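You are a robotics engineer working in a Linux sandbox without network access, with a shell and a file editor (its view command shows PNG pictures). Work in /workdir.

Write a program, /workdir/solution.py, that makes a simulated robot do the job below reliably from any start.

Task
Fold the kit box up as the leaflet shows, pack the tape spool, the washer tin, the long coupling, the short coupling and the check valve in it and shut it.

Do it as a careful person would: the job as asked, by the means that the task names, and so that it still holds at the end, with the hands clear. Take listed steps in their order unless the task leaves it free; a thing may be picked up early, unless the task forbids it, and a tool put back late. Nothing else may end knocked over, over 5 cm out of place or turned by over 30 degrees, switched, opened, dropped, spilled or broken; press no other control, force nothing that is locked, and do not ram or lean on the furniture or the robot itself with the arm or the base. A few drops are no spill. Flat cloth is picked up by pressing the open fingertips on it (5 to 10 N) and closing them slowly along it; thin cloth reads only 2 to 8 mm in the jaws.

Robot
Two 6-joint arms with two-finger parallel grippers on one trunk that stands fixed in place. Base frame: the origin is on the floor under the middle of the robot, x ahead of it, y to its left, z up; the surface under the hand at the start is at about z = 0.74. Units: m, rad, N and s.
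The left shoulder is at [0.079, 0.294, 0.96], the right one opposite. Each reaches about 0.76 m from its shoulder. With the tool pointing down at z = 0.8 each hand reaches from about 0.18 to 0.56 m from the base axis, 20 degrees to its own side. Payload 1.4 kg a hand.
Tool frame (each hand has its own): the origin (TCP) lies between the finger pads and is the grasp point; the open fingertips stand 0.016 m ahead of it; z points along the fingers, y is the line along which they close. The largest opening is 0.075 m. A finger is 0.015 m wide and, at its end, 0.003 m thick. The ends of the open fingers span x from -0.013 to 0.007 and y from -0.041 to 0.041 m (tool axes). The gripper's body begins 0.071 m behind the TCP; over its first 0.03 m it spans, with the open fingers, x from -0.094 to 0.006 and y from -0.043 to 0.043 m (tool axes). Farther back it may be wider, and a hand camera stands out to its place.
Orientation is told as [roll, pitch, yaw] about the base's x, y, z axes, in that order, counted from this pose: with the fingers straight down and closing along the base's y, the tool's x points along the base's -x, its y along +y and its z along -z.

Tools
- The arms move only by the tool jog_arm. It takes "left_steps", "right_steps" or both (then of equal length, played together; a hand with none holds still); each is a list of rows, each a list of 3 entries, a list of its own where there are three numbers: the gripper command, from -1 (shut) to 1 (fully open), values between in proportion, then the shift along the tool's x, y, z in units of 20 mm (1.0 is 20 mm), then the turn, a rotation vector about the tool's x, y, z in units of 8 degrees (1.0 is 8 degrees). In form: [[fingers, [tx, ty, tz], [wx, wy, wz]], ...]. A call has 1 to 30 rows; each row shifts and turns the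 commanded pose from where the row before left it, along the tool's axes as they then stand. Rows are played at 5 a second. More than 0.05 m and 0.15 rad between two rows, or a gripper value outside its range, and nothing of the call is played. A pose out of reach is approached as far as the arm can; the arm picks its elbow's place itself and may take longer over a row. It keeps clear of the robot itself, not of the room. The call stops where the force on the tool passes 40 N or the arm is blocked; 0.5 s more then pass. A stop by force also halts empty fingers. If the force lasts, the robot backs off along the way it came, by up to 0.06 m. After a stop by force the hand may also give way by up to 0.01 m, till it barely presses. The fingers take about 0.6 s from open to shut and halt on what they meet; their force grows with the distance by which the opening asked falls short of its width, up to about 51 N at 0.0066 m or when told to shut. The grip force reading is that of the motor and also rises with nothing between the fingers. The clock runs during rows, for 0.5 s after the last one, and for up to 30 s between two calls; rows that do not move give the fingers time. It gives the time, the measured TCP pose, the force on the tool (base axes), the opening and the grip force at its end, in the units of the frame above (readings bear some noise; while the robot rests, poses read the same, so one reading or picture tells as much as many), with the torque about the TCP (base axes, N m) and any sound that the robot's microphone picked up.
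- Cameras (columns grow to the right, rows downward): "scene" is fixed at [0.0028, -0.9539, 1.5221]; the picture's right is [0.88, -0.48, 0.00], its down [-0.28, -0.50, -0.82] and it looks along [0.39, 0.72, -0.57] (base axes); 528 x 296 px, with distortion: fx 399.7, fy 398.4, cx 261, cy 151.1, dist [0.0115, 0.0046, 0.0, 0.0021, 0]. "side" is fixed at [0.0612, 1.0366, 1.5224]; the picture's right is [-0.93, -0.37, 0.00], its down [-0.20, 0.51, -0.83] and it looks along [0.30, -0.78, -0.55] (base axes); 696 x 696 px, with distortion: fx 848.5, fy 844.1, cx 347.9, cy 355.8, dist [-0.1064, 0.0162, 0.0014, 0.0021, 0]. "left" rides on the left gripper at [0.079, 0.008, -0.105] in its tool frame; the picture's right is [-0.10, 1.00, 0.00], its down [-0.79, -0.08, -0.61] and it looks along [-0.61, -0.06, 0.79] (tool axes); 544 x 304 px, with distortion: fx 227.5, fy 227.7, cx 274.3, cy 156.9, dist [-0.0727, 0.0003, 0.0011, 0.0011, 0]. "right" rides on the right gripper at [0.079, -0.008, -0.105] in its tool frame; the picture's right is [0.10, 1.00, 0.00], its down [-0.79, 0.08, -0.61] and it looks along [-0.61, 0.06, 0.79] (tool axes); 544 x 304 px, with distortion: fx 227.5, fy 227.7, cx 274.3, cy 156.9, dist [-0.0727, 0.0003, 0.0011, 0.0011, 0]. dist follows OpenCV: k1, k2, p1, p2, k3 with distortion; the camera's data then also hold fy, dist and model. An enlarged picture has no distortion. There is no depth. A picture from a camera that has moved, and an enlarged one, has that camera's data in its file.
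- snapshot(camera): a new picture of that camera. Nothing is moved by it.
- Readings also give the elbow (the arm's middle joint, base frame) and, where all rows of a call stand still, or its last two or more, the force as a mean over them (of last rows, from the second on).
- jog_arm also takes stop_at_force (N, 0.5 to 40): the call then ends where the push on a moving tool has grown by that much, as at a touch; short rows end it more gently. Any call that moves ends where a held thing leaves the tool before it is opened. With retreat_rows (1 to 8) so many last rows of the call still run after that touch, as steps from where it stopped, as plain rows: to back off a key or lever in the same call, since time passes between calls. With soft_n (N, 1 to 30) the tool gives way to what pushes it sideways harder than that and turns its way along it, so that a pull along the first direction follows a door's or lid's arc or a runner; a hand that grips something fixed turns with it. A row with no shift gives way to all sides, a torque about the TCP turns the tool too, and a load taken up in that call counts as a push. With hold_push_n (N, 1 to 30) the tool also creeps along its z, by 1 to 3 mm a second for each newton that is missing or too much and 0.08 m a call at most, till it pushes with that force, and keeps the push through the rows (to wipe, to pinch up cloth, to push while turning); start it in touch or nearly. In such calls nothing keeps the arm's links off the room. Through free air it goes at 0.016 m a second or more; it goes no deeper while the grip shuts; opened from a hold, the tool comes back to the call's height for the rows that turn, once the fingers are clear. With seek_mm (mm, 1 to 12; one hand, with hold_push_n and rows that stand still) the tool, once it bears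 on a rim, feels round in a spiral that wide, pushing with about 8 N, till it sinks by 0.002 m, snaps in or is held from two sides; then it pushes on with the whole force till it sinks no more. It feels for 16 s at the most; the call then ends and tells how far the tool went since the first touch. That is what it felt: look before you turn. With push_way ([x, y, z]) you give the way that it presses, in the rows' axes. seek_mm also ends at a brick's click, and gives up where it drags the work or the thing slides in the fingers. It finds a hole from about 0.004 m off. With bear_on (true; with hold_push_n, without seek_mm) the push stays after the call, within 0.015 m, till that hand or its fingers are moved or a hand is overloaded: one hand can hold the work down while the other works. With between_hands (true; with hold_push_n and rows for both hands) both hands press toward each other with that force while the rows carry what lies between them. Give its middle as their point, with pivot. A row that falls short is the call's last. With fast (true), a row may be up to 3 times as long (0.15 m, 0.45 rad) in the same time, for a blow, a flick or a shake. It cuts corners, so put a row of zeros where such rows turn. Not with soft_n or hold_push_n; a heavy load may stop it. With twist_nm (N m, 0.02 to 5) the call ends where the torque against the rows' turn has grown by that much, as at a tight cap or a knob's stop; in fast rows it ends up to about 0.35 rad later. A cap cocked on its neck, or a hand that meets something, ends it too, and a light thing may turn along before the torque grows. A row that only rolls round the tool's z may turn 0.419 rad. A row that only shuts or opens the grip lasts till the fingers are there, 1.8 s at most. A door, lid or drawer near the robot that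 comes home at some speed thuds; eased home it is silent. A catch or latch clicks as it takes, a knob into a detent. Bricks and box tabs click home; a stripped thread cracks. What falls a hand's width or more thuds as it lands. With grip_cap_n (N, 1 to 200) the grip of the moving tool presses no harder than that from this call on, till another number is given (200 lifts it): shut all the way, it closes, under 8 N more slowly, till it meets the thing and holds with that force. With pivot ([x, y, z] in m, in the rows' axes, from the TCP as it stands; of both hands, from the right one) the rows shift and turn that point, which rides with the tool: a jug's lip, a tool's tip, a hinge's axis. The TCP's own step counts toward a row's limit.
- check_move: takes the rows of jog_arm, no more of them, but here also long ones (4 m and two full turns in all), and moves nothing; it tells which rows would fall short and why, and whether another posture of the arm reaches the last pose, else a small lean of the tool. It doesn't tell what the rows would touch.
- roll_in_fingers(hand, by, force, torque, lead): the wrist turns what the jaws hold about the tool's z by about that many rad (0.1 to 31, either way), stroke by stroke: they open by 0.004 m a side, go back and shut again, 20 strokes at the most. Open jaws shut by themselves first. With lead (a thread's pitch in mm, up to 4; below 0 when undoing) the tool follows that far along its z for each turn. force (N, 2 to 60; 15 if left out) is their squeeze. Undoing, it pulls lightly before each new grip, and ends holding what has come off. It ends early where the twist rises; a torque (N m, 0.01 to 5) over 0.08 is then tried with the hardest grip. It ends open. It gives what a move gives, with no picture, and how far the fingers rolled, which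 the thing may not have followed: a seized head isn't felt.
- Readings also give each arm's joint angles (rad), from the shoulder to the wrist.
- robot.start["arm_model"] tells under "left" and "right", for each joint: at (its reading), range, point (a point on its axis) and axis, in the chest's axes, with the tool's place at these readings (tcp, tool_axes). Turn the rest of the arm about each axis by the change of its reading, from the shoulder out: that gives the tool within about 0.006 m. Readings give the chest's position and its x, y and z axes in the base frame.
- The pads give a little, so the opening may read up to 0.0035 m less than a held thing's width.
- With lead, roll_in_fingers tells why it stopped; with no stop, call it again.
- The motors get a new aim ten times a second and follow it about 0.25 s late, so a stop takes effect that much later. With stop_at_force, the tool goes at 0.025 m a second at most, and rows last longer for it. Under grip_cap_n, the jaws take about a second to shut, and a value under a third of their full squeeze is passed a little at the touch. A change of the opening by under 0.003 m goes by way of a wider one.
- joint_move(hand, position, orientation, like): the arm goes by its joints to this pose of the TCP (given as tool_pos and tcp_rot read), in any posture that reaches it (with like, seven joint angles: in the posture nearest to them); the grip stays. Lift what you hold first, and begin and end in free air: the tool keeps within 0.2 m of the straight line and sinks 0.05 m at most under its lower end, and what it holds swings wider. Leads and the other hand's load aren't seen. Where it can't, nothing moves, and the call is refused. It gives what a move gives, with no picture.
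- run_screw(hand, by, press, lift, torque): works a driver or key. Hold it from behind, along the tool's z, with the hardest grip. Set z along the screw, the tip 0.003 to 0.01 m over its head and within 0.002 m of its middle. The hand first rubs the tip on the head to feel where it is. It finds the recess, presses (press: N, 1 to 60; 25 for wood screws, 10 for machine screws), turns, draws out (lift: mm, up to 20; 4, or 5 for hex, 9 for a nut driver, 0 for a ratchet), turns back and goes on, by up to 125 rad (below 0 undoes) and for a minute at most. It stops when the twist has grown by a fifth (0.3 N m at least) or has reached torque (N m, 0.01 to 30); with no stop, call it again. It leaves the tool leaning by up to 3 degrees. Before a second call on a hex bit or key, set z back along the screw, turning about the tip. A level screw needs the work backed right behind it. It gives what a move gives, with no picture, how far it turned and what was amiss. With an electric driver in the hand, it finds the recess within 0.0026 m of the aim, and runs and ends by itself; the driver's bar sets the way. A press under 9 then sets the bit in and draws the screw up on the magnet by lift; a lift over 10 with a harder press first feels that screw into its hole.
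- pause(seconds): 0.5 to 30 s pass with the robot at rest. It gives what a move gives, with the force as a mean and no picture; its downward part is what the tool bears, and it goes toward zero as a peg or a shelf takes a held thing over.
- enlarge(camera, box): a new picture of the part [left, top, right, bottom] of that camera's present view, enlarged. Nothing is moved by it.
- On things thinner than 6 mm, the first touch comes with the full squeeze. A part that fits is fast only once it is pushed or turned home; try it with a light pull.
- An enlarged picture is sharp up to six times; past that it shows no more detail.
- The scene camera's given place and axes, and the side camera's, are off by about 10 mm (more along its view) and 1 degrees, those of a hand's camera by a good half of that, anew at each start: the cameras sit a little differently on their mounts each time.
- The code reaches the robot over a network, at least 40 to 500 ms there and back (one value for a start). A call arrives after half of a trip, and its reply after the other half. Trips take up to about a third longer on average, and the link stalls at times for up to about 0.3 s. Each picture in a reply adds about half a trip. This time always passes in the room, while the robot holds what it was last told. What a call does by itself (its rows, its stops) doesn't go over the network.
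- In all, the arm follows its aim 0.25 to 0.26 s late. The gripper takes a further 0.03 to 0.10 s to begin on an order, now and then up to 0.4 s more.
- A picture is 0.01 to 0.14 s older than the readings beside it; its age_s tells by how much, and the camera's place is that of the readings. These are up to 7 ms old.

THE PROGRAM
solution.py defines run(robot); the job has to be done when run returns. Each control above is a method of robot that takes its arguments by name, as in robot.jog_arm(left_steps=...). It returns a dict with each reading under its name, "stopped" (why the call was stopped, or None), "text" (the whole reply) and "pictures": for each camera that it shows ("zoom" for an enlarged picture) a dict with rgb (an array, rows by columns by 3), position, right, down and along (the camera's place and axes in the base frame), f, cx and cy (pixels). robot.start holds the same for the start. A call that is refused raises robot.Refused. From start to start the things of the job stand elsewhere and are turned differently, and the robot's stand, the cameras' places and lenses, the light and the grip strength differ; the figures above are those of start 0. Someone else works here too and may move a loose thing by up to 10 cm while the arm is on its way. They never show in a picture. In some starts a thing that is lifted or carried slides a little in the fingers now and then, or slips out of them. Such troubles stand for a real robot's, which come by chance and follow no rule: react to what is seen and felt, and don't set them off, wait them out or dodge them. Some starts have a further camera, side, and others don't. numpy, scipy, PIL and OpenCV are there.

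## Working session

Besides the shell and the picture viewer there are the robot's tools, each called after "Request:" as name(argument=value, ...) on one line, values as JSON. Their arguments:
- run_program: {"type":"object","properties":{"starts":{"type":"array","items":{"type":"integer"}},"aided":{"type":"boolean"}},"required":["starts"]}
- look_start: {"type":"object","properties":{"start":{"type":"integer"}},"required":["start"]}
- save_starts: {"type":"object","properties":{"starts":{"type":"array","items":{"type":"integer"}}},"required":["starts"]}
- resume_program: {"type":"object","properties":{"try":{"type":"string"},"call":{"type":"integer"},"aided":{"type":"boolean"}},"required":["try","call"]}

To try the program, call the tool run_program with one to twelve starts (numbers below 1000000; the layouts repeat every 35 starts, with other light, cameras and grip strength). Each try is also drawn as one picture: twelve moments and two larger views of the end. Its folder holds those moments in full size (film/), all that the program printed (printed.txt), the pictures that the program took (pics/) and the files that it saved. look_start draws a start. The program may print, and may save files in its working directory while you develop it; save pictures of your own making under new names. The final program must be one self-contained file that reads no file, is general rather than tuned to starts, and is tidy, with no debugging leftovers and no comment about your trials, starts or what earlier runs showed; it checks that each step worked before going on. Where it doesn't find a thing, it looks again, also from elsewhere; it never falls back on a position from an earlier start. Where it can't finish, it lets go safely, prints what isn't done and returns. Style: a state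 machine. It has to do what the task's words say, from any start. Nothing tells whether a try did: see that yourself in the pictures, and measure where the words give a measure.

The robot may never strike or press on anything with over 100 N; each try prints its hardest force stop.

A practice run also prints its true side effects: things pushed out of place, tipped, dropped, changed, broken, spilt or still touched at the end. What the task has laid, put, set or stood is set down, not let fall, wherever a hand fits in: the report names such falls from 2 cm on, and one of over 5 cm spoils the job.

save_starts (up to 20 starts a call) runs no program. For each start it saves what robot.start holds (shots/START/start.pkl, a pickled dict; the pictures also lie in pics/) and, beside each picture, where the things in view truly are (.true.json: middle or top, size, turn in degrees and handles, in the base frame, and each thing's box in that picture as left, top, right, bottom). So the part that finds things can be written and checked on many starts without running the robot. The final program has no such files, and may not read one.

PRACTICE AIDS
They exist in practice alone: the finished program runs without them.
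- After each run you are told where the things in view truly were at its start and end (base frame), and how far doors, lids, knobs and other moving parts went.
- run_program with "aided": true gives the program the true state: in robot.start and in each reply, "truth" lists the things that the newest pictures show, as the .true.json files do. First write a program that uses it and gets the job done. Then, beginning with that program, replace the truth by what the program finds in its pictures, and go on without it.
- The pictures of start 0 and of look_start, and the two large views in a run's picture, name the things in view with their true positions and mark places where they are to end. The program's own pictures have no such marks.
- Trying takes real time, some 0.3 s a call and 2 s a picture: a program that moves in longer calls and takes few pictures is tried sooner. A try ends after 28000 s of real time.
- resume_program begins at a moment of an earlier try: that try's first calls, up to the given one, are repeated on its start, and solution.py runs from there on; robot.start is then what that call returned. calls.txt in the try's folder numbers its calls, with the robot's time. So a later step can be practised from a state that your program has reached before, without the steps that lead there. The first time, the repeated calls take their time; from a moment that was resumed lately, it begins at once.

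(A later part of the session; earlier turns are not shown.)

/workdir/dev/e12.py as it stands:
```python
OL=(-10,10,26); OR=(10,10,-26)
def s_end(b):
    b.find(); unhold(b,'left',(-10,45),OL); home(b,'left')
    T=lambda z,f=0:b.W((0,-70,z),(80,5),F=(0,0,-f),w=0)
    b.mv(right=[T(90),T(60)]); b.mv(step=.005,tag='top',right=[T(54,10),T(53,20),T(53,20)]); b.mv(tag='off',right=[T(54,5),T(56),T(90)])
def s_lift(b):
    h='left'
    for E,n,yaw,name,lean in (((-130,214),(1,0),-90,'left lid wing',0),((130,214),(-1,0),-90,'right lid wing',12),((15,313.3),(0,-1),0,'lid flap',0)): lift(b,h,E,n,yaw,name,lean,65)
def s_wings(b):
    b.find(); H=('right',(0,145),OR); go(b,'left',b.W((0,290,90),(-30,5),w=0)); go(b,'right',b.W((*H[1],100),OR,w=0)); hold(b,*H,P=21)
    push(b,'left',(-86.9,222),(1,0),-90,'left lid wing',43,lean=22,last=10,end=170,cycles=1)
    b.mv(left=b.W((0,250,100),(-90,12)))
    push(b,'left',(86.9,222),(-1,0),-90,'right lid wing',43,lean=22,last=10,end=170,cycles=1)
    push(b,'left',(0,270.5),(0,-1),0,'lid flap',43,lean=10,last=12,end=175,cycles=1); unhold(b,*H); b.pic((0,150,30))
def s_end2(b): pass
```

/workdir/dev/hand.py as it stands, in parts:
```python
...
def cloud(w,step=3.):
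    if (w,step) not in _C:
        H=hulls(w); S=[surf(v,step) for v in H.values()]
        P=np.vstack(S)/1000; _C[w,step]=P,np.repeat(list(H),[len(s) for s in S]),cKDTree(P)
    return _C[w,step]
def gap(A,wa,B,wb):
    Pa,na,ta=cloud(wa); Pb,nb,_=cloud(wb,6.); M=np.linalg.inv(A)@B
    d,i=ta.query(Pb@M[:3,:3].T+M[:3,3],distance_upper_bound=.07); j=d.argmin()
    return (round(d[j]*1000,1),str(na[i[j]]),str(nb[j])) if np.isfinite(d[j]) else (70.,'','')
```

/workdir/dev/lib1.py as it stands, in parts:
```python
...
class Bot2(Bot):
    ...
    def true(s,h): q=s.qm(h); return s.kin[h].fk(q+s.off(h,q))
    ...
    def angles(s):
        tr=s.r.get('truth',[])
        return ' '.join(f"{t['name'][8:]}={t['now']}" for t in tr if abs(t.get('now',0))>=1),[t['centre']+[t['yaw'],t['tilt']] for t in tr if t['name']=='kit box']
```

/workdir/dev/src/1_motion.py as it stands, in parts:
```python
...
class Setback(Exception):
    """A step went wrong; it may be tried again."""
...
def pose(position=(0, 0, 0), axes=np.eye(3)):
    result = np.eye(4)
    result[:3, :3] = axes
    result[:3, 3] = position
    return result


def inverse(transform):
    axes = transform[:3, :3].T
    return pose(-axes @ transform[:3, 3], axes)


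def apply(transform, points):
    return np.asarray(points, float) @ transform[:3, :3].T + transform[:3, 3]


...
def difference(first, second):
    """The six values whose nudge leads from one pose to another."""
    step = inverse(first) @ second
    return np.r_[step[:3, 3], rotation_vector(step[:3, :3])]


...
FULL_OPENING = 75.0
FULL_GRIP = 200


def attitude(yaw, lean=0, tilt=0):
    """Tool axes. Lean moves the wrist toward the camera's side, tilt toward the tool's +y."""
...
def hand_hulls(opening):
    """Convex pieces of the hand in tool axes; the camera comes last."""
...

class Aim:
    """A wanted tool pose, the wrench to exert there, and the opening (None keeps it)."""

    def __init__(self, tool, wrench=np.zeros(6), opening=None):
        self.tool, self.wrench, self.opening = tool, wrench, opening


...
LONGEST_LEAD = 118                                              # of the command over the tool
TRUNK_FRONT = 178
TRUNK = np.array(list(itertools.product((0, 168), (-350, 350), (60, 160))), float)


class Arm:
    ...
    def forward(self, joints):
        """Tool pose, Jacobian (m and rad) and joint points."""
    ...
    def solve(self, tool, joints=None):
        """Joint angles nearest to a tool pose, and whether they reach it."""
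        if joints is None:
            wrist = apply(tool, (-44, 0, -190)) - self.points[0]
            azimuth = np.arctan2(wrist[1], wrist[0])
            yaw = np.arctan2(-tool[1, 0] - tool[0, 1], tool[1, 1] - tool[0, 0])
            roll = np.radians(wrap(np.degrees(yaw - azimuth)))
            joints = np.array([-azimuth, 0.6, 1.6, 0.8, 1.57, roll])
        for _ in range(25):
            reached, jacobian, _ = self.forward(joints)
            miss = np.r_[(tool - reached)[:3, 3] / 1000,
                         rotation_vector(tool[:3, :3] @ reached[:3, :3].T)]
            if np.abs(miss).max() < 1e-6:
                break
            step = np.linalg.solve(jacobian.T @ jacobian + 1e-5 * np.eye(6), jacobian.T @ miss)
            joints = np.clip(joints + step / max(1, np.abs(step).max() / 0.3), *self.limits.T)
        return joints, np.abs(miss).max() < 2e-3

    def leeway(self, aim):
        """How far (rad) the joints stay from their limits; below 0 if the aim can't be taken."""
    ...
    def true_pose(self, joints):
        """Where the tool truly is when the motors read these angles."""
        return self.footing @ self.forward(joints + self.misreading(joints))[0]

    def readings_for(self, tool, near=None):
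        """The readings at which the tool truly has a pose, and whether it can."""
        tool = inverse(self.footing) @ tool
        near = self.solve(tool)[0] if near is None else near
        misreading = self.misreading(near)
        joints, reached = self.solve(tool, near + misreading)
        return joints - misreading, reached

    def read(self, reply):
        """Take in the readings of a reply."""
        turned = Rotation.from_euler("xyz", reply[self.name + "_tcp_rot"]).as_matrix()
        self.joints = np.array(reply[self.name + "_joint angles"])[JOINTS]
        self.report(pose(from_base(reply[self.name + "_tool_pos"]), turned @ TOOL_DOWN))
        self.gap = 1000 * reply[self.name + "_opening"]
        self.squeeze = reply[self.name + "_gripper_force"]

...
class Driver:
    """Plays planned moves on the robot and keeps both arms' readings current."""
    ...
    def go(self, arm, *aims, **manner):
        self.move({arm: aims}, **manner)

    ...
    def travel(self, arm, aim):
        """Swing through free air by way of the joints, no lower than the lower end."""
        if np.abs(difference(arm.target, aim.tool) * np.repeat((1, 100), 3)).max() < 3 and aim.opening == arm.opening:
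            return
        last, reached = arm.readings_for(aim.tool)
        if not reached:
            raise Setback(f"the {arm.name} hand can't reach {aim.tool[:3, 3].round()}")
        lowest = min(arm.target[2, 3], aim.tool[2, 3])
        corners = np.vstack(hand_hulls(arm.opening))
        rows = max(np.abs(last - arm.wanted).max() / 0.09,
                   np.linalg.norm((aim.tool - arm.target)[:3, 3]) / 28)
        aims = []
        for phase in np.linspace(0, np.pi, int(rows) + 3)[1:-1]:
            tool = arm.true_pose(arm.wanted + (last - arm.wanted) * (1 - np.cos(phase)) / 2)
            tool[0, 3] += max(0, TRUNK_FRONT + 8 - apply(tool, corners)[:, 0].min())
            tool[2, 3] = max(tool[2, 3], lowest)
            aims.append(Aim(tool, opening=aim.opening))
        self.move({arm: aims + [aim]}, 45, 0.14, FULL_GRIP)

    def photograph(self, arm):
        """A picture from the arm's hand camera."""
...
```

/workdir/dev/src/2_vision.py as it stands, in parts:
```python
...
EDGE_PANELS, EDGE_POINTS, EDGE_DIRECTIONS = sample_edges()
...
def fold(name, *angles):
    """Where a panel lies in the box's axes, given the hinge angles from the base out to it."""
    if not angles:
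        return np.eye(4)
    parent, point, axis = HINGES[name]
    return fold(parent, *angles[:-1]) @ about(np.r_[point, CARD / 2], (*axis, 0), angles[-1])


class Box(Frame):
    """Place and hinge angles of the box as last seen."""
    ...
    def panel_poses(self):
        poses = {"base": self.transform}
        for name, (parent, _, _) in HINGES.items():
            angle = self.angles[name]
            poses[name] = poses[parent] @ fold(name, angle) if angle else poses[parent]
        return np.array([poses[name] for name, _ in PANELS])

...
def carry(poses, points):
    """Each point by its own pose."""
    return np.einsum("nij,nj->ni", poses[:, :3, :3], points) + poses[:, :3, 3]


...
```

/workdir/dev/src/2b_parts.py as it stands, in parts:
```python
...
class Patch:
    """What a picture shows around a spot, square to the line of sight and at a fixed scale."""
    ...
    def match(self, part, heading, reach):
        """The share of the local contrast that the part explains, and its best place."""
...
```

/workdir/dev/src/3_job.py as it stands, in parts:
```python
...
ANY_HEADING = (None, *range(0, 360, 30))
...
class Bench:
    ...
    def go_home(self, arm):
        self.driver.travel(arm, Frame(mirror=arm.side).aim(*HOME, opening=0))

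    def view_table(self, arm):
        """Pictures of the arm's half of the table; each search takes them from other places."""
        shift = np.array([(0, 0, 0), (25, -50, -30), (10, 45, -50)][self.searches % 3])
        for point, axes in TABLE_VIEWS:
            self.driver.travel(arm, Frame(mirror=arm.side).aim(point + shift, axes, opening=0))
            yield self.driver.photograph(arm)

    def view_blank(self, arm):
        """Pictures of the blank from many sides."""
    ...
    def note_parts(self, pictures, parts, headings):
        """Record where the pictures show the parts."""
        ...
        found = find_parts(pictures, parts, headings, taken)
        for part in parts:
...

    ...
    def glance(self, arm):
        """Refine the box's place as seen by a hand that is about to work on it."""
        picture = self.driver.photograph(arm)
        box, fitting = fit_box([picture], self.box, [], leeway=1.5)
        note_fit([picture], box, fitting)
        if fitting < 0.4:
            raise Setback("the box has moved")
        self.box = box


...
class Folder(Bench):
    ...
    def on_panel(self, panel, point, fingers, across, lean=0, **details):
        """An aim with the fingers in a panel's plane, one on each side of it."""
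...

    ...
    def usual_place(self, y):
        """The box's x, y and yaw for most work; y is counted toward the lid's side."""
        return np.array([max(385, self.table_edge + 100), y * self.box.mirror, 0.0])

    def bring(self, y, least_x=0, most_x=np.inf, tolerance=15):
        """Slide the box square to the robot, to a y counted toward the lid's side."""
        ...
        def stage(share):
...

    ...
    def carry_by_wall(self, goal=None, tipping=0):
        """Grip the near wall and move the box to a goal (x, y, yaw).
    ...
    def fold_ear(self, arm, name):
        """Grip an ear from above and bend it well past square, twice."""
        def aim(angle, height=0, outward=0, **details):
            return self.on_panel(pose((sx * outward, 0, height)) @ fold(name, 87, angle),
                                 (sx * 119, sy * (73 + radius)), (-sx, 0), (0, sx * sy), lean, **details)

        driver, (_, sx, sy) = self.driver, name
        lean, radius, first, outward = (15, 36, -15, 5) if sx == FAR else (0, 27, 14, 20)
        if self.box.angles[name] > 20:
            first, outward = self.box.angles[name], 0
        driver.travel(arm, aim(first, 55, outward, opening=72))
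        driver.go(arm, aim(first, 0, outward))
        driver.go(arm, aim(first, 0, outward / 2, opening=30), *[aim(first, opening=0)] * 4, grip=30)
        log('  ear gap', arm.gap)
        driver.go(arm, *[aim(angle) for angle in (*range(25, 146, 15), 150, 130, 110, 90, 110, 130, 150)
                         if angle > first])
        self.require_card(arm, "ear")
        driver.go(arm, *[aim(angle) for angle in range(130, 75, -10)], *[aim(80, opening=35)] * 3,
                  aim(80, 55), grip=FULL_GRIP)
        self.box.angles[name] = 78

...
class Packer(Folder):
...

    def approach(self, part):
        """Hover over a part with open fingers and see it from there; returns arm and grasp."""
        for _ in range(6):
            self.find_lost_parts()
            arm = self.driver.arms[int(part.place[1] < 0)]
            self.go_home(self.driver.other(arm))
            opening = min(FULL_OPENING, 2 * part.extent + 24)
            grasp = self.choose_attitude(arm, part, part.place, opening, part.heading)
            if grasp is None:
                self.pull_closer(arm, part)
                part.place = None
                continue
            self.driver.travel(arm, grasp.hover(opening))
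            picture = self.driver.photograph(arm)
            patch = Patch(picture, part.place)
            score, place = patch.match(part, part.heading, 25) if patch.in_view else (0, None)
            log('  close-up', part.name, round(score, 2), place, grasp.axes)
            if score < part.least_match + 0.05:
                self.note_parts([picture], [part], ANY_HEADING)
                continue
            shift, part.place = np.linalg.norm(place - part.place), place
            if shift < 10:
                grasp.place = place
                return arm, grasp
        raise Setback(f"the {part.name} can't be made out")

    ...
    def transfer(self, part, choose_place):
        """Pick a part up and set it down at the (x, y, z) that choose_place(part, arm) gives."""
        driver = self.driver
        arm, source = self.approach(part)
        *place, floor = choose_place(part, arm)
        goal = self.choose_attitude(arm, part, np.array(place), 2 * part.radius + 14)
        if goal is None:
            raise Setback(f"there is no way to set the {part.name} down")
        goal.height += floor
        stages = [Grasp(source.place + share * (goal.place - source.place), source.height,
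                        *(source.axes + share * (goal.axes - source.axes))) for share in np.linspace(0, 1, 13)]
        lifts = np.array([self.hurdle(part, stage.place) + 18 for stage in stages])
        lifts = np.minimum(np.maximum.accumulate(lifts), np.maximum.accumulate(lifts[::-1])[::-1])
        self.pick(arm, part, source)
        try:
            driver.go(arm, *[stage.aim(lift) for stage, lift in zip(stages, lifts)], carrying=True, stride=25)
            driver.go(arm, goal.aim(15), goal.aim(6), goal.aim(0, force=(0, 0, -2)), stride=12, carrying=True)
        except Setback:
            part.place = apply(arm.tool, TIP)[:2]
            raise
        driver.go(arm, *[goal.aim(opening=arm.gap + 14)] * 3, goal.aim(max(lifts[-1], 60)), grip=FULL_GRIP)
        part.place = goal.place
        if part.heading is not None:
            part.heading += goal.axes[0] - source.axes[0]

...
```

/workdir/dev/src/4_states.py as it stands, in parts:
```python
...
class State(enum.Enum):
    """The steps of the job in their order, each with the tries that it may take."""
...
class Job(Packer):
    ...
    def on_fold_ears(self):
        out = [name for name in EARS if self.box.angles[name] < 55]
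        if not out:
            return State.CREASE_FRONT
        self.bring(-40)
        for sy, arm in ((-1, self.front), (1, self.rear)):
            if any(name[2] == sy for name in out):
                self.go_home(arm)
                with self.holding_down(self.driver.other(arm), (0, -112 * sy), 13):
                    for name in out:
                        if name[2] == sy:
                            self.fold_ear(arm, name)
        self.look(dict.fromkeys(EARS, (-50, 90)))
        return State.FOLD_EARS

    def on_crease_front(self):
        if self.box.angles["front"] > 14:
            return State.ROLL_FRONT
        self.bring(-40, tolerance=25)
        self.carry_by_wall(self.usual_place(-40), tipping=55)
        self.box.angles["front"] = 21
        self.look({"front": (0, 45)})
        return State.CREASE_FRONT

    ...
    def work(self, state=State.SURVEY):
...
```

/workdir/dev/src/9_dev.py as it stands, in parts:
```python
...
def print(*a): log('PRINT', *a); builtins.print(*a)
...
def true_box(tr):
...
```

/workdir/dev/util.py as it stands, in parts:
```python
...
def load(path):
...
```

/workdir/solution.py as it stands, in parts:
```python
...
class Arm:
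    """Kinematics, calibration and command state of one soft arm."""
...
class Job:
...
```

```bash
cd /workdir; cat dev/last.sh; cat dev/lay.py | head -40; ls shots | head -40; ls runs | tail -12
```

```text
#!/bin/bash
# usage: last.sh [cols] [scale] [index list]
cd /workdir; d=$(ls -d runs/* | tail -1); cut -c1-${W:-230} $d/log.txt | tail -${N:-60}; tail -8 $d/printed.txt
python3 -c "
import sys,glob; sys.path.insert(0,'dev')
from util import *
f=[x for x in sorted(glob.glob('$d/pics/*.png')) if '/000_' not in x]
sel='$3'
if sel: f=eval('f[%s]'%sel) if ':' in sel else [f[int(i)] for i in sel.split(',')]
print([x.split('/')[-1][:-4] for x in f])
ims=[np.array(Image.open(i).convert('RGB')) for i in f]
ims=[cv2.resize(i[60:-180],(544,356),interpolation=cv2.INTER_AREA) if i.shape[0]>600 else i for i in ims]
tile(ims,${1:-3},'/tmp/o.png',${2:-0.7})"
import sys; sys.path.insert(0,'/workdir/dev')
from cal import *
import glob
ims=[]; S=240
for s in range(20):
    st=pickle.load(open(f'shots/{s}/start.pkl','rb')); tr={}
    for f in glob.glob(f'shots/{s}/pics/*.true.json'):
        j=json.load(open(f)); 
        for t in (j if isinstance(j,list) else j['things']): tr[t['name']]=t
    ys=np.arange(0.68,-0.68,-1/S); xs=np.arange(0.95,0.05,-1/S); Y,X=np.meshgrid(ys,xs); P=np.c_[X.ravel(),Y.ravel(),np.full(X.size,.74)]
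    out=np.zeros(X.shape+(3,),np.uint8)
    for cam in ('scene','side'):
        c=st['pictures'][cam]; u=proj(c,camT(c),P).reshape(X.shape+(2,)).astype('f')
        im=cv2.remap(c['rgb'],u[...,0],u[...,1],cv2.INTER_LINEAR); m=(im.sum(2)>0)&((im.sum(2)>200)|(out.sum(2)<200)); out[m]=im[m]
    px=lambda p:(int((0.68-p[1])*S),int((0.95-p[0])*S))
    k=tr['kit box']; a=np.radians(k['yaw']); R=rv([0,0,a])[:2,:2]
    cv2.polylines(out,[np.array([px(p) for p in OUT@R.T+k['centre'][:2]])],True,(255,255,0))
    for n,col in (('tape spool',(0,0,255)),('washer tin',(255,255,255)),('long coupling',(255,0,0)),('short coupling',(255,120,0)),('check valve',(0,255,255)),('leaflet',(0,255,0))):
        if n in tr: cv2.circle(out,px(tr[n]['centre']),5,col,2)
    cv2.line(out,px((.168,.6)),px((.168,-.6)),(255,0,255)); cv2.putText(out,str(s),(3,15),0,.6,(255,0,0),2)
    ims.append(out)
tile(ims,5,'/tmp/o.png')
0
1
10
11
12
13
14
15
16
17
18
19
2
3
4
5
6
7
8
9
058_start13
059_start13
060_start10
060_start13
060_start17
060_start7
061_start10
061_start13
061_start17
061_start2
061_start7
061_start9
```

View /workdir/start0/pics/000_side.png

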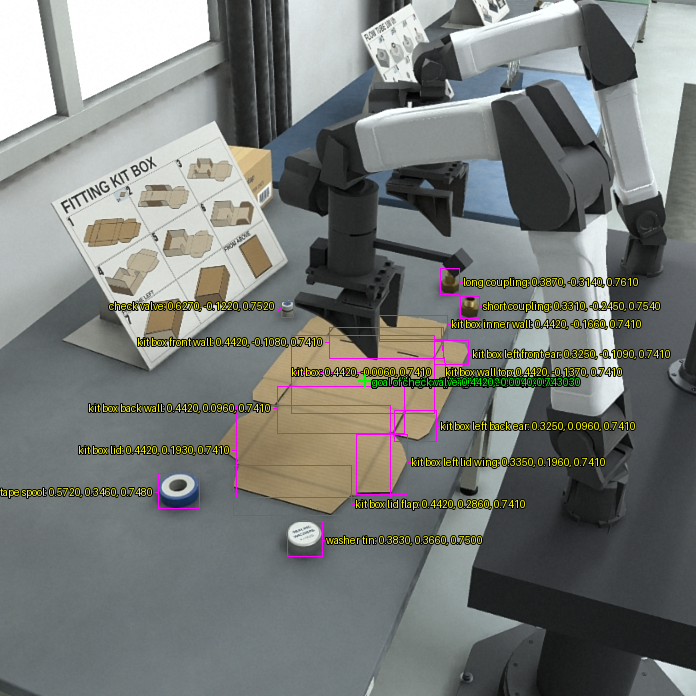

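```bash
cd /workdir; cat > dev/dry.py <<'EOF'
"""kinematic dry run: python dev/dry.py start edge [verbose]"""
import sys; sys.path.insert(0,'/workdir/dev')
exec(open('/workdir/dev/off.py').read())
import hand as H
from scipy.spatial import ConvexHull
Job.step=_step
def truth_of(s):
    tr={}
    for f in glob.glob(f'/workdir/shots/{s}/pics/*.true.json'):
        j=json.load(open(f))
        for t in (j if isinstance(j,list) else j['things']): tr[t['name']]=t
    return tr
class Fake:
    class Refused(Exception): pass
PATH={}; WORST={}; ROWS={}; CUR=[None]
_lead=Arm.lead
def lead(s,j,w): PATH.setdefault(s,[]).append((s.true_pose(j),s.opening,j)); return _lead(s,j,w)
Arm.lead=lead
def who():
    n=[f.name for f in traceback.extract_stack() if f.name not in ('who','note','play','move','mv','go','settle','__enter__','__exit__')]
    return n[-2]+'>'+n[-1]
def note(kind,v,extra=''):
    k=(CUR[0],who(),kind)
    if k not in WORST or v<WORST[k][0]: WORST[k]=(round(v),extra)
def m(T): T=T.copy(); T[:3,3]/=1000; return T
_move=Driver.move
def mv(s,ways,*a,**k):
    PATH.clear(); _move(s,ways,*a,**k)
    P={arm:PATH.get(arm) or [(arm.target,arm.opening,arm.wanted)] for arm in s.arms}
    free=who().endswith('travel')
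    for i in range(max(map(len,P.values()))):
        (A,wa,ja),(B,wb,jb)=[P[arm][min(i,len(P[arm])-1)] for arm in s.arms]
        if np.linalg.norm((A-B)[:3,3])<420:
            g=H.gap(m(A),round(wa/10)*10,m(B),round(wb/10)*10)
            if g[0]<14: note('hands',g[0],g[1:])
        for arm,T,w,j in zip(s.arms,(A,B),(wa,wb),(ja,jb)):
            if arm not in ways: continue
            hs=hand_hulls(w); c=apply(T,np.vstack(hs))
            x=c[c[:,2]<200,0].min(initial=999)
            if x<176: note('trunk',x)
            z=apply(T,np.vstack(hs[-4:]))[:,2].min()
            if z<6: note('table',z)
            l=min((j-arm.limits[:,0]).min(),(arm.limits[:,1]-j).min())
            if l<0.04: note('limit',l*1000,(arm.name,j.round(2)))
            if c[:,0].max()>590 and CUR[0] not in('CLEAR','PACK'): note('far',-c[:,0].max())
            if free and JOB.box is not None and c[:,2].min()<230:
                e=carry(JOB.box.panel_poses()[EDGE_PANELS],EDGE_POINTS)
                d=H.cloud(round(w/10)*10)[2].query(apply(inverse(T),e)/1000,distance_upper_bound=.03)[0].min()*1000
                if d<14: note('box',d)
                for p in JOB.parts:
                    if p.place is not None:
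                        d=H.cloud(round(w/10)*10)[2].query(apply(inverse(T),[(*p.place,p.height)])/1000,distance_upper_bound=.05)[0].min()*1000
                        if d<20: note('part',d,p.name)
Driver.move=mv
def play(s,plans,count,grip):
    ROWS[CUR[0]]=ROWS.get(CUR[0],0)+count*.2+.9
    for arm,rows in plans.items():
        last=arm.command
        for c,o in rows[:count]:
            six=difference(last,c); last=c
            assert np.linalg.norm(six[:3])<49.9 and np.linalg.norm(six[3:])<.1499
        arm.command=last; arm.joints=arm.wanted; arm.tool=arm.target; arm.reported=arm.forward(arm.joints)[0]
        w=who(); arm.squeeze=10
        arm.gap=max(arm.opening,45 if w.endswith('>crease') else 30 if 'pick' in w or 'transfer' in w else 8.5 if 'raise_lid' in w else 2.2 if 'ear' in w or 'by_wall' in w else 0)
        if 'pick' in w and 'valve' in JOB.cur.name: arm.gap=19
    s.clicks=2
Driver.play=play
class DryJob(Job):
    def survey(s):
        s.box=None
        for arm in s.driver.arms: s.go_home(arm)
        for arm in s.driver.arms:
            list(s.view_table(arm)); s.box=true_box(TR); n=len(list(s.view_blank(arm))); s.go_home(arm)
            if n<9: print('views',n)
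        s.rear,s.front=s.driver.arms[::s.box.mirror]; s.table_edge=EDGE
        for p in s.parts: p.place=1000*np.array(TR[p.name]['centre'][:2])
    def measure(s,*a,**k):
        if CUR[0]=='CREASE_SIDES': pass
        return True
    def glance(s,arm): pass
    def see_close(s,arm,part): s.cur=part; return True
    def pull_closer(s,arm,part):
        super().pull_closer(arm,part); way=part.place-arm.points[0,:2]; s.back=part,arm.points[0,:2]+way/np.linalg.norm(way)*610; print('pulled',part.name)
    def find_lost_parts(s):
        if any(p.place is None for p in s.parts): s.back[0].place=s.back[1]
    def check_contents(s): pass
    def step(s,state):
        CUR[0]=state.name
        try: return getattr(s,'on_'+state.name.lower())()
        except Setback as e: print('SETBACK',state.name,e,[f.name+':'+str(f.lineno) for f in traceback.extract_tb(e.__traceback__)][1:5]); return State.DONE
Driver.photograph=lambda s,arm:None
def log(*a): pass
for spec in sys.argv[1:]:
    S,EDGE=map(int,spec.split(':')); TR=truth_of(S); WORST.clear(); ROWS.clear()
    r=Fake(); r.start=pickle.load(open(f'/workdir/shots/{S}/start.pkl','rb')); t=time.time()
    print('=====',spec); JOB=DryJob(r); JOB.work()
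    for k,v in WORST.items(): print('  ',*k,*v)
    print('  sim s',round(sum(ROWS.values())),{k[:9]:round(v) for k,v in ROWS.items()} if spec==sys.argv[1] else '','real',round(time.time()-t))
EOF
python - <<'EOF'
import re
p='/workdir/dev/src/3_job.py'; s=open(p).read()
old=s[s.index("            picture = self.driver.photograph(arm)\n            patch = Patch(picture, part.place)"):s.index("        raise Setback(f\"the {part.name} can't be made out\")")]
new='''            if self.see_close(arm, part) and np.linalg.norm(part.place - grasp.place) < 10:
                grasp.place = part.place
                return arm, grasp
'''
s=s.replace(old,new)
s=s.replace('''    def approach(self, part):''','''    def see_close(self, arm, part):
        """Take a part's place from a close view; returns whether it was about where expected."""
        picture = self.driver.photograph(arm)
        patch = Patch(picture, part.place)
        score, place = patch.match(part, part.heading, 25) if patch.in_view else (0, None)
        log('  close-up', part.name, round(score, 2), place)
        if score < part.least_match + 0.05:
            self.note_parts([picture], [part], ANY_HEADING)
            return False
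        part.place = place
        return True

    def approach(self, part):''')
open(p,'w').write(s)
EOF
time python dev/dry.py 13:190 2>&1 | tail -40
```

```text
===== 13:190
views 8
views 7
SETBACK FOLD_EARS the right hand can't reach [ 494. -153.   98.] ['on_fold_ears:1708', 'fold_ear:1337', 'travel:421']
The box is folded, packed and shut.
   CLEAR go_home>travel part 18 long coupling
   CLEAR on_clear>transfer trunk 151 
   FOLD_EARS go_home>travel box 3 
  sim s 385 {'SURVEY': 90, 'CLEAR': 70, 'CREASE_SI': 83, 'FOLD_SIDE': 105, 'FOLD_EARS': 37} real 12
real	0m12.696s
user	0m12.684s
sys	0m0.080s
```

```bash
cd /workdir; grep -n "def ear" -A22 dev/lib2.py | cut -c1-220; grep -n "ear" dev/e11.py dev/e12.py | cut -c1-220 | head; python - <<'EOF'
import pickle
st=pickle.load(open('/workdir/shots/13/start.pkl','rb')); print(st['arm_model']['right']['range'])
EOF
```

```text
dev/e11.py:1:def ear(b,h,sx,sy):
dev/e11.py:3:    P=lambda s,e,z=0,o=0,**k:on(b,shift(x=sx*o,z=z)@frame(('ear',sx,sy),s,e),(sx*119,sy*(73+r)),(-sx,0),x,lean,**k)
dev/e11.py:6:    b.mv(tag='ear',**{h:[P(87,e) for e in (*range(25,146,15),150,130,110,90,110,130,150)]})
dev/e11.py:14:def s_ears(b):
dev/e11.py:15:    b.find(); H=('left',(0,112),HL[2]); hold(b,*H,P=13); ear(b,'right',1,-1); ear(b,'right',-1,-1); unhold(b,*H)
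dev/e11.py:17:    ear(b,'left',1,1); ear(b,'left',-1,1); unhold(b,*H)
[[-2.58309, 3.01942], [-1.53589, 2.05949], [0.0, 0.0], [0.03491, 3.05433], [-1.53589, 1.53589], [0.03491, 3.10669], [-2.05949, 2.05949]]
```

```bash
cd /workdir; sed -n 1,20p dev/e11.py | cut -c1-260; python - <<'EOF'
import sys; sys.argv=['x']
exec(open('/workdir/dev/dry.py').read())
r=Fake(); r.start=pickle.load(open('/workdir/shots/13/start.pkl','rb')); J=DryJob(r)
np.set_printoptions(precision=2)
for mirror in (1,):
  for bx in (375,385,400,415):
    J.box=Box(bx,-40*mirror,0,mirror); J.rear,J.front=J.driver.arms[::mirror]
    for sy,arm in ((-1,J.front),(1,J.rear)):
      for sx,leans in ((1,(15,20,25)),(-1,(0,))):
       for lean in leans:
        name=('ear',sx,sy); radius,first,outward=(36,-15,5) if sx==1 else (27,14,20)
        aim=lambda angle,height=0,outward=0:J.on_panel(pose((sx * outward, 0, height)) @ fold(name, 87, angle),(sx * 119, sy * (73 + radius)), (-sx, 0), (0, sx * sy), lean)
        print(bx,name,lean,[round(arm.leeway(a),2) for a in (aim(first,55,outward),aim(first),aim(80),aim(150),aim(80,55))], arm.readings_for(aim(first,55,outward).tool)[0])
EOF
```

```text
def ear(b,h,sx,sy):
    b.find(); x=(0,sy*sx); lean,r,e0,out=(15,36,-15,5) if sx>0 else (0,27,14,20)
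    P=lambda s,e,z=0,o=0,**k:on(b,shift(x=sx*o,z=z)@frame(('ear',sx,sy),s,e),(sx*119,sy*(73+r)),(-sx,0),x,lean,**k)
    go(b,h,P(88,e0,45,out,w=72)); b.mv(**{h:[P(88,e0,0,out)]})
    b.mv(cap=30,tag='clamp',**{h:[P(87,e0,0,out/2,w=30)]+[P(87,e0,w=0)]*4})
    b.mv(tag='ear',**{h:[P(87,e) for e in (*range(25,146,15),150,130,110,90,110,130,150)]})
    b.mv(cap=200,tag='back',**{h:[P(87,e) for e in range(130,75,-10)]+[P(88,80,w=35)]*3+[P(88,80,50)]})
HL=('left',(-10,58),(-10,10,26)); HR=('right',(-10,-30),(10,10,-26))
def s_sides(b):
    b.mv(right=b.W((100,-60,90),(90,8),w=0),cap=200)
    hold(b,*HL,P=21)
    push(b,'right',(91.5,-50),(-1,0),90,'right side',lean=5,tilt=3,last=25); push(b,'right',(-91.5,-50),(1,0),90,'left side',lean=5,last=22)
    h,p,o=HL; b.find(); b.fake=(.384,-.04); b.mv(step=.01,tag='drag',left=[b.W((p[0],p[1]+y,0),o,F=(0,3*min(1,y/10),-12)) for y in (0,10,105)]); b.find(); unhold(b,*HL)
def s_ears(b):
    b.find(); H=('left',(0,112),HL[2]); hold(b,*H,P=13); ear(b,'right',1,-1); ear(b,'right',-1,-1); unhold(b,*H)
    b.find(); H=('right',(0,-112),HR[2]); go(b,'right',b.W((*H[1],90),H[2],w=0)); hold(b,*H,P=13)
    ear(b,'left',1,1); ear(b,'left',-1,1); unhold(b,*H)
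def s_tilt(b):
    b.find(); home(b,'left'); h='right'
    P=lambda s,t,z=0,**k:on(b,shift(z=z)@about((0,-76.5,1.5),(1,0,0),t)@frame(('side',-1),s),(-116,-12),(1,0),(0,-1),0,**k)
375 ('ear', 1, -1) 15 [-1, -1, 0.97, 0.5, 0.79] [0.29 0.41 1.89 0.94 1.36 2.06]
375 ('ear', 1, -1) 20 [-1, -1, 1.11, 0.46, 0.93] [0.25 0.43 1.86 0.96 1.27 2.06]
375 ('ear', 1, -1) 25 [-1, -1, 1.14, 0.42, 1.07] [0.21 0.45 1.84 0.98 1.17 2.06]
375 ('ear', -1, -1) 0 [0.21, 0.25, 0.98, 0.94, 0.77] [0.52 0.04 2.37 0.68 1.6  1.84]
375 ('ear', 1, 1) 15 [0.32, 0.51, 0.84, 0.31, 0.67] [ 0.48  0.96  0.94  1.22  1.29 -1.34]
375 ('ear', 1, 1) 20 [0.35, 0.54, 0.99, 0.27, 0.82] [ 0.45  0.94  0.99  1.18  1.2  -1.37]
375 ('ear', 1, 1) 25 [0.38, 0.57, 1.13, 0.21, 0.96] [ 0.42  0.92  1.03  1.16  1.12 -1.4 ]
375 ('ear', -1, 1) 0 [-1, 0.02, 0.87, 0.79, 0.68] [0.76 0.21 2.17 0.72 1.61 2.06]
385 ('ear', 1, -1) 15 [-1, -1, 0.95, 0.51, 0.77] [0.28 0.44 1.84 0.96 1.36 2.06]
385 ('ear', 1, -1) 20 [-1, -1, 1.09, 0.47, 0.91] [0.24 0.46 1.81 0.98 1.27 2.06]
385 ('ear', 1, -1) 25 [-1, -1, 1.19, 0.44, 1.05] [0.21 0.49 1.79 1.   1.17 2.06]
385 ('ear', -1, -1) 0 [0.23, 0.27, 0.96, 0.92, 0.76] [0.5  0.07 2.34 0.68 1.6  1.83]
385 ('ear', 1, 1) 15 [0.27, 0.47, 0.82, 0.26, 0.65] [ 0.47  1.02  0.83  1.27  1.29 -1.35]
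385 ('ear', 1, 1) 20 [0.3, 0.5, 0.97, 0.22, 0.8] [ 0.44  0.99  0.89  1.23  1.2  -1.38]
385 ('ear', 1, 1) 25 [0.33, 0.52, 1.11, 0.16, 0.94] [ 0.41  0.98  0.93  1.21  1.12 -1.41]
385 ('ear', -1, 1) 0 [-1, 0.04, 0.85, 0.78, 0.67] [0.74 0.23 2.14 0.72 1.61 2.06]
400 ('ear', 1, -1) 15 [-1, -1, 0.91, 0.47, 0.74] [0.27 0.49 1.76 0.99 1.35 2.06]
400 ('ear', 1, -1) 20 [-1, -1, 1.06, 0.47, 0.88] [0.24 0.51 1.73 1.01 1.26 2.06]
400 ('ear', 1, -1) 25 [-1, -1, 1.21, 0.45, 1.03] [0.2  0.53 1.72 1.03 1.17 2.06]
400 ('ear', -1, -1) 0 [0.26, 0.29, 0.94, 0.9, 0.74] [0.47 0.11 2.29 0.69 1.59 1.8 ]
400 ('ear', 1, 1) 15 [0.16, 0.39, 0.78, 0.16, 0.61] [ 0.46  1.13  0.62  1.37  1.29 -1.37]
400 ('ear', 1, 1) 20 [0.21, 0.42, 0.93, 0.1, 0.76] [ 0.43  1.09  0.69  1.33  1.2  -1.39]
400 ('ear', 1, 1) 25 [0.24, 0.45, 1.08, -1, 0.91] [ 0.4   1.07  0.75  1.3   1.12 -1.42]
400 ('ear', -1, 1) 0 [0.03, 0.07, 0.83, 0.75, 0.65] [0.71 0.27 2.09 0.73 1.6  2.03]
415 ('ear', 1, -1) 15 [-1, -1, 0.87, 0.42, 0.7] [0.26 0.54 1.68 1.02 1.35 2.06]
415 ('ear', 1, -1) 20 [-1, -1, 1.02, 0.42, 0.85] [0.23 0.57 1.65 1.04 1.26 2.06]
415 ('ear', 1, -1) 25 [-1, -1, 1.18, 0.41, 1.0] [0.2  0.58 1.65 1.04 1.17 2.06]
415 ('ear', -1, -1) 0 [0.29, 0.32, 0.91, 0.88, 0.72] [0.45 0.16 2.23 0.7  1.59 1.77]
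415 ('ear', 1, 1) 15 [-1, 0.29, 0.73, -1, 0.56] [ 0.45  1.45  0.03  1.54  1.29 -1.38]
415 ('ear', 1, 1) 20 [-1, 0.33, 0.89, -1, 0.73] [ 0.42  1.32  0.24  1.54  1.2  -1.41]
415 ('ear', 1, 1) 25 [0.09, 0.35, 1.05, -1, 0.88] [ 0.38  1.23  0.45  1.45  1.12 -1.43]
415 ('ear', -1, 1) 0 [0.06, 0.1, 0.8, 0.72, 0.62] [0.67 0.31 2.04 0.74 1.6  2.  ]
```

```bash
cd /workdir; python - <<'EOF'
import pickle,numpy as np
st=pickle.load(open('/workdir/shots/13/start.pkl','rb'))
for h in ('left','right'): print(np.array(st['arm_model'][h]['axis']).round(2).tolist(), st['arm_model'][h]['range'])
EOF
python - <<'EOF'
p='/workdir/dev/src/1_motion.py'; s=open(p).read()
s=s.replace("joints = np.array([-azimuth, 0.6, 1.6, 0.8, 1.57, roll])","joints = np.array([-self.side * azimuth, 0.6, 1.6, 0.8, 1.57, self.side * roll])")
open(p,'w').write(s)
EOF
python dev/dry.py 13:190 2>&1 | tail -40
```

```text
[[0.0, 0.0, -1.0], [-0.28, 0.96, 0.0], [0.0, 0.0, 0.0], [-0.28, 0.96, 0.0], [-0.28, 0.96, 0.0], [0.96, 0.28, -0.03], [0.04, -0.01, 1.0]] [[-2.58309, 3.01942], [-1.53589, 2.05949], [0.0, 0.0], [0.03491, 3.05433], [-1.53589, 1.53589], [0.03491, 3.10669], [-2.05949, 2.05949]]
[[0.0, 0.0, 1.0], [0.01, 1.0, 0.0], [0.0, 0.0, 0.0], [0.01, 1.0, 0.0], [0.01, 1.0, 0.0], [-1.0, 0.01, -0.02], [0.02, 0.01, -1.0]] [[-2.58309, 3.01942], [-1.53589, 2.05949], [0.0, 0.0], [0.03491, 3.05433], [-1.53589, 1.53589], [0.03491, 3.10669], [-2.05949, 2.05949]]
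===== 13:190
views 8
views 8
SETBACK FOLD_EARS the left hand can't reach [277.  58. 100.] ['on_fold_ears:1708', 'fold_ear:1337', 'travel:421']
The box is folded, packed and shut.
   CLEAR go_home>travel part 18 long coupling
   CLEAR on_clear>transfer trunk 151 
   FOLD_EARS go_home>travel box 6 
  sim s 489 {'SURVEY': 94, 'CLEAR': 70, 'CREASE_SI': 83, 'FOLD_SIDE': 105, 'FOLD_EARS': 136} real 13
```

```bash
cd /workdir; python - <<'EOF'
p='/workdir/dev/src/1_motion.py'; s=open(p).read()
s=s.replace('''        corners = np.vstack(hand_hulls(arm.opening))
        rows = max(''','''        rows = max(''')
s=s.replace('''            tool[0, 3] += max(0, TRUNK_FRONT + 8 - apply(tool, corners)[:, 0].min())
            tool[2, 3] = max(tool[2, 3], lowest)
            aims.append(Aim(tool, opening=aim.opening))''','''            tool[2, 3] = max(tool[2, 3], lowest)
            aims.append(Aim(clear_of_trunk(tool), opening=aim.opening))''')
s=s.replace('''class Aim:
''','''def clear_of_trunk(tool):
    """The pose, shifted ahead as far as it takes to keep the hand off the robot's trunk."""
    nearest = apply(tool, np.vstack(hand_hulls(40)))[:, 0].min()
    return pose((max(0, TRUNK_FRONT + 4 - nearest), 0, 0)) @ tool


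class Aim:
''')
s=s.replace('''TRUNK_FRONT = 178
TRUNK = np.array(list(itertools.product((0, 168), (-350, 350), (60, 160))), float)
''','')
s=s.replace('''FULL_GRIP = 200
''','''FULL_GRIP = 200
TRUNK_FRONT = 178
TRUNK = np.array(list(itertools.product((0, 168), (-350, 350), (60, 160))), float)
''')
open(p,'w').write(s)
p='/workdir/dev/src/3_job.py'; s=open(p).read()
s=s.replace("driver.go(arm, *[stage.aim(lift) for stage, lift in zip(stages, lifts)], carrying=True, stride=25)",
"driver.go(arm, *[Aim(clear_of_trunk(stage.aim(lift).tool)) for stage, lift in zip(stages, lifts)],\n                      carrying=True, stride=25)")
s=s.replace("np.array([max(385, self.table_edge + 100), y * self.box.mirror, 0.0])","np.array([np.clip(self.table_edge + 92, 385, 398), y * self.box.mirror, 0.0])")
s=s.replace('''            first, outward = self.box.angles[name], 0
''','''            first, outward = self.box.angles[name], 0
        while first < 26 and arm.leeway(aim(first, 55, outward)) < 0.03:
            first, outward = first + 3, outward + 1
''')
open(p,'w').write(s)
p='/workdir/dev/src/4_states.py'; s=open(p).read()
s=s.replace('''        self.bring(-40)
        for sy, arm''','''        self.bring(-10)
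        for sy, arm''')
s=s.replace('''        self.bring(-40, tolerance=25)
        self.carry_by_wall(self.usual_place(-40), tipping=55)''','''        self.bring(-25, tolerance=35)
        self.carry_by_wall(self.usual_place(-40), tipping=55)''')
open(p,'w').write(s)
EOF
sed -i "s/if d<14: note('box',d)/if d<14: note('box',d,(arm.name,T[:3,3].round()))/" dev/dry.py
python dev/dry.py 13:190 2>&1 | tail -40
```

```text
===== 13:190
views 8
views 8
The box is folded, packed and shut.
   CLEAR go_home>travel part 18 long coupling
   PACK approach>travel box 3 ('left', array([440., 214., 102.]))
  sim s 1050 {'SURVEY': 94, 'CLEAR': 70, 'CREASE_SI': 83, 'FOLD_SIDE': 105, 'FOLD_EARS': 170, 'CREASE_FR': 28, 'ROLL_FRON': 68, 'CREASE_LI': 92, 'FOLD_LID': 79, 'CREASE_BA': 29, 'PACK': 143, 'SHUT': 88} real 27
```

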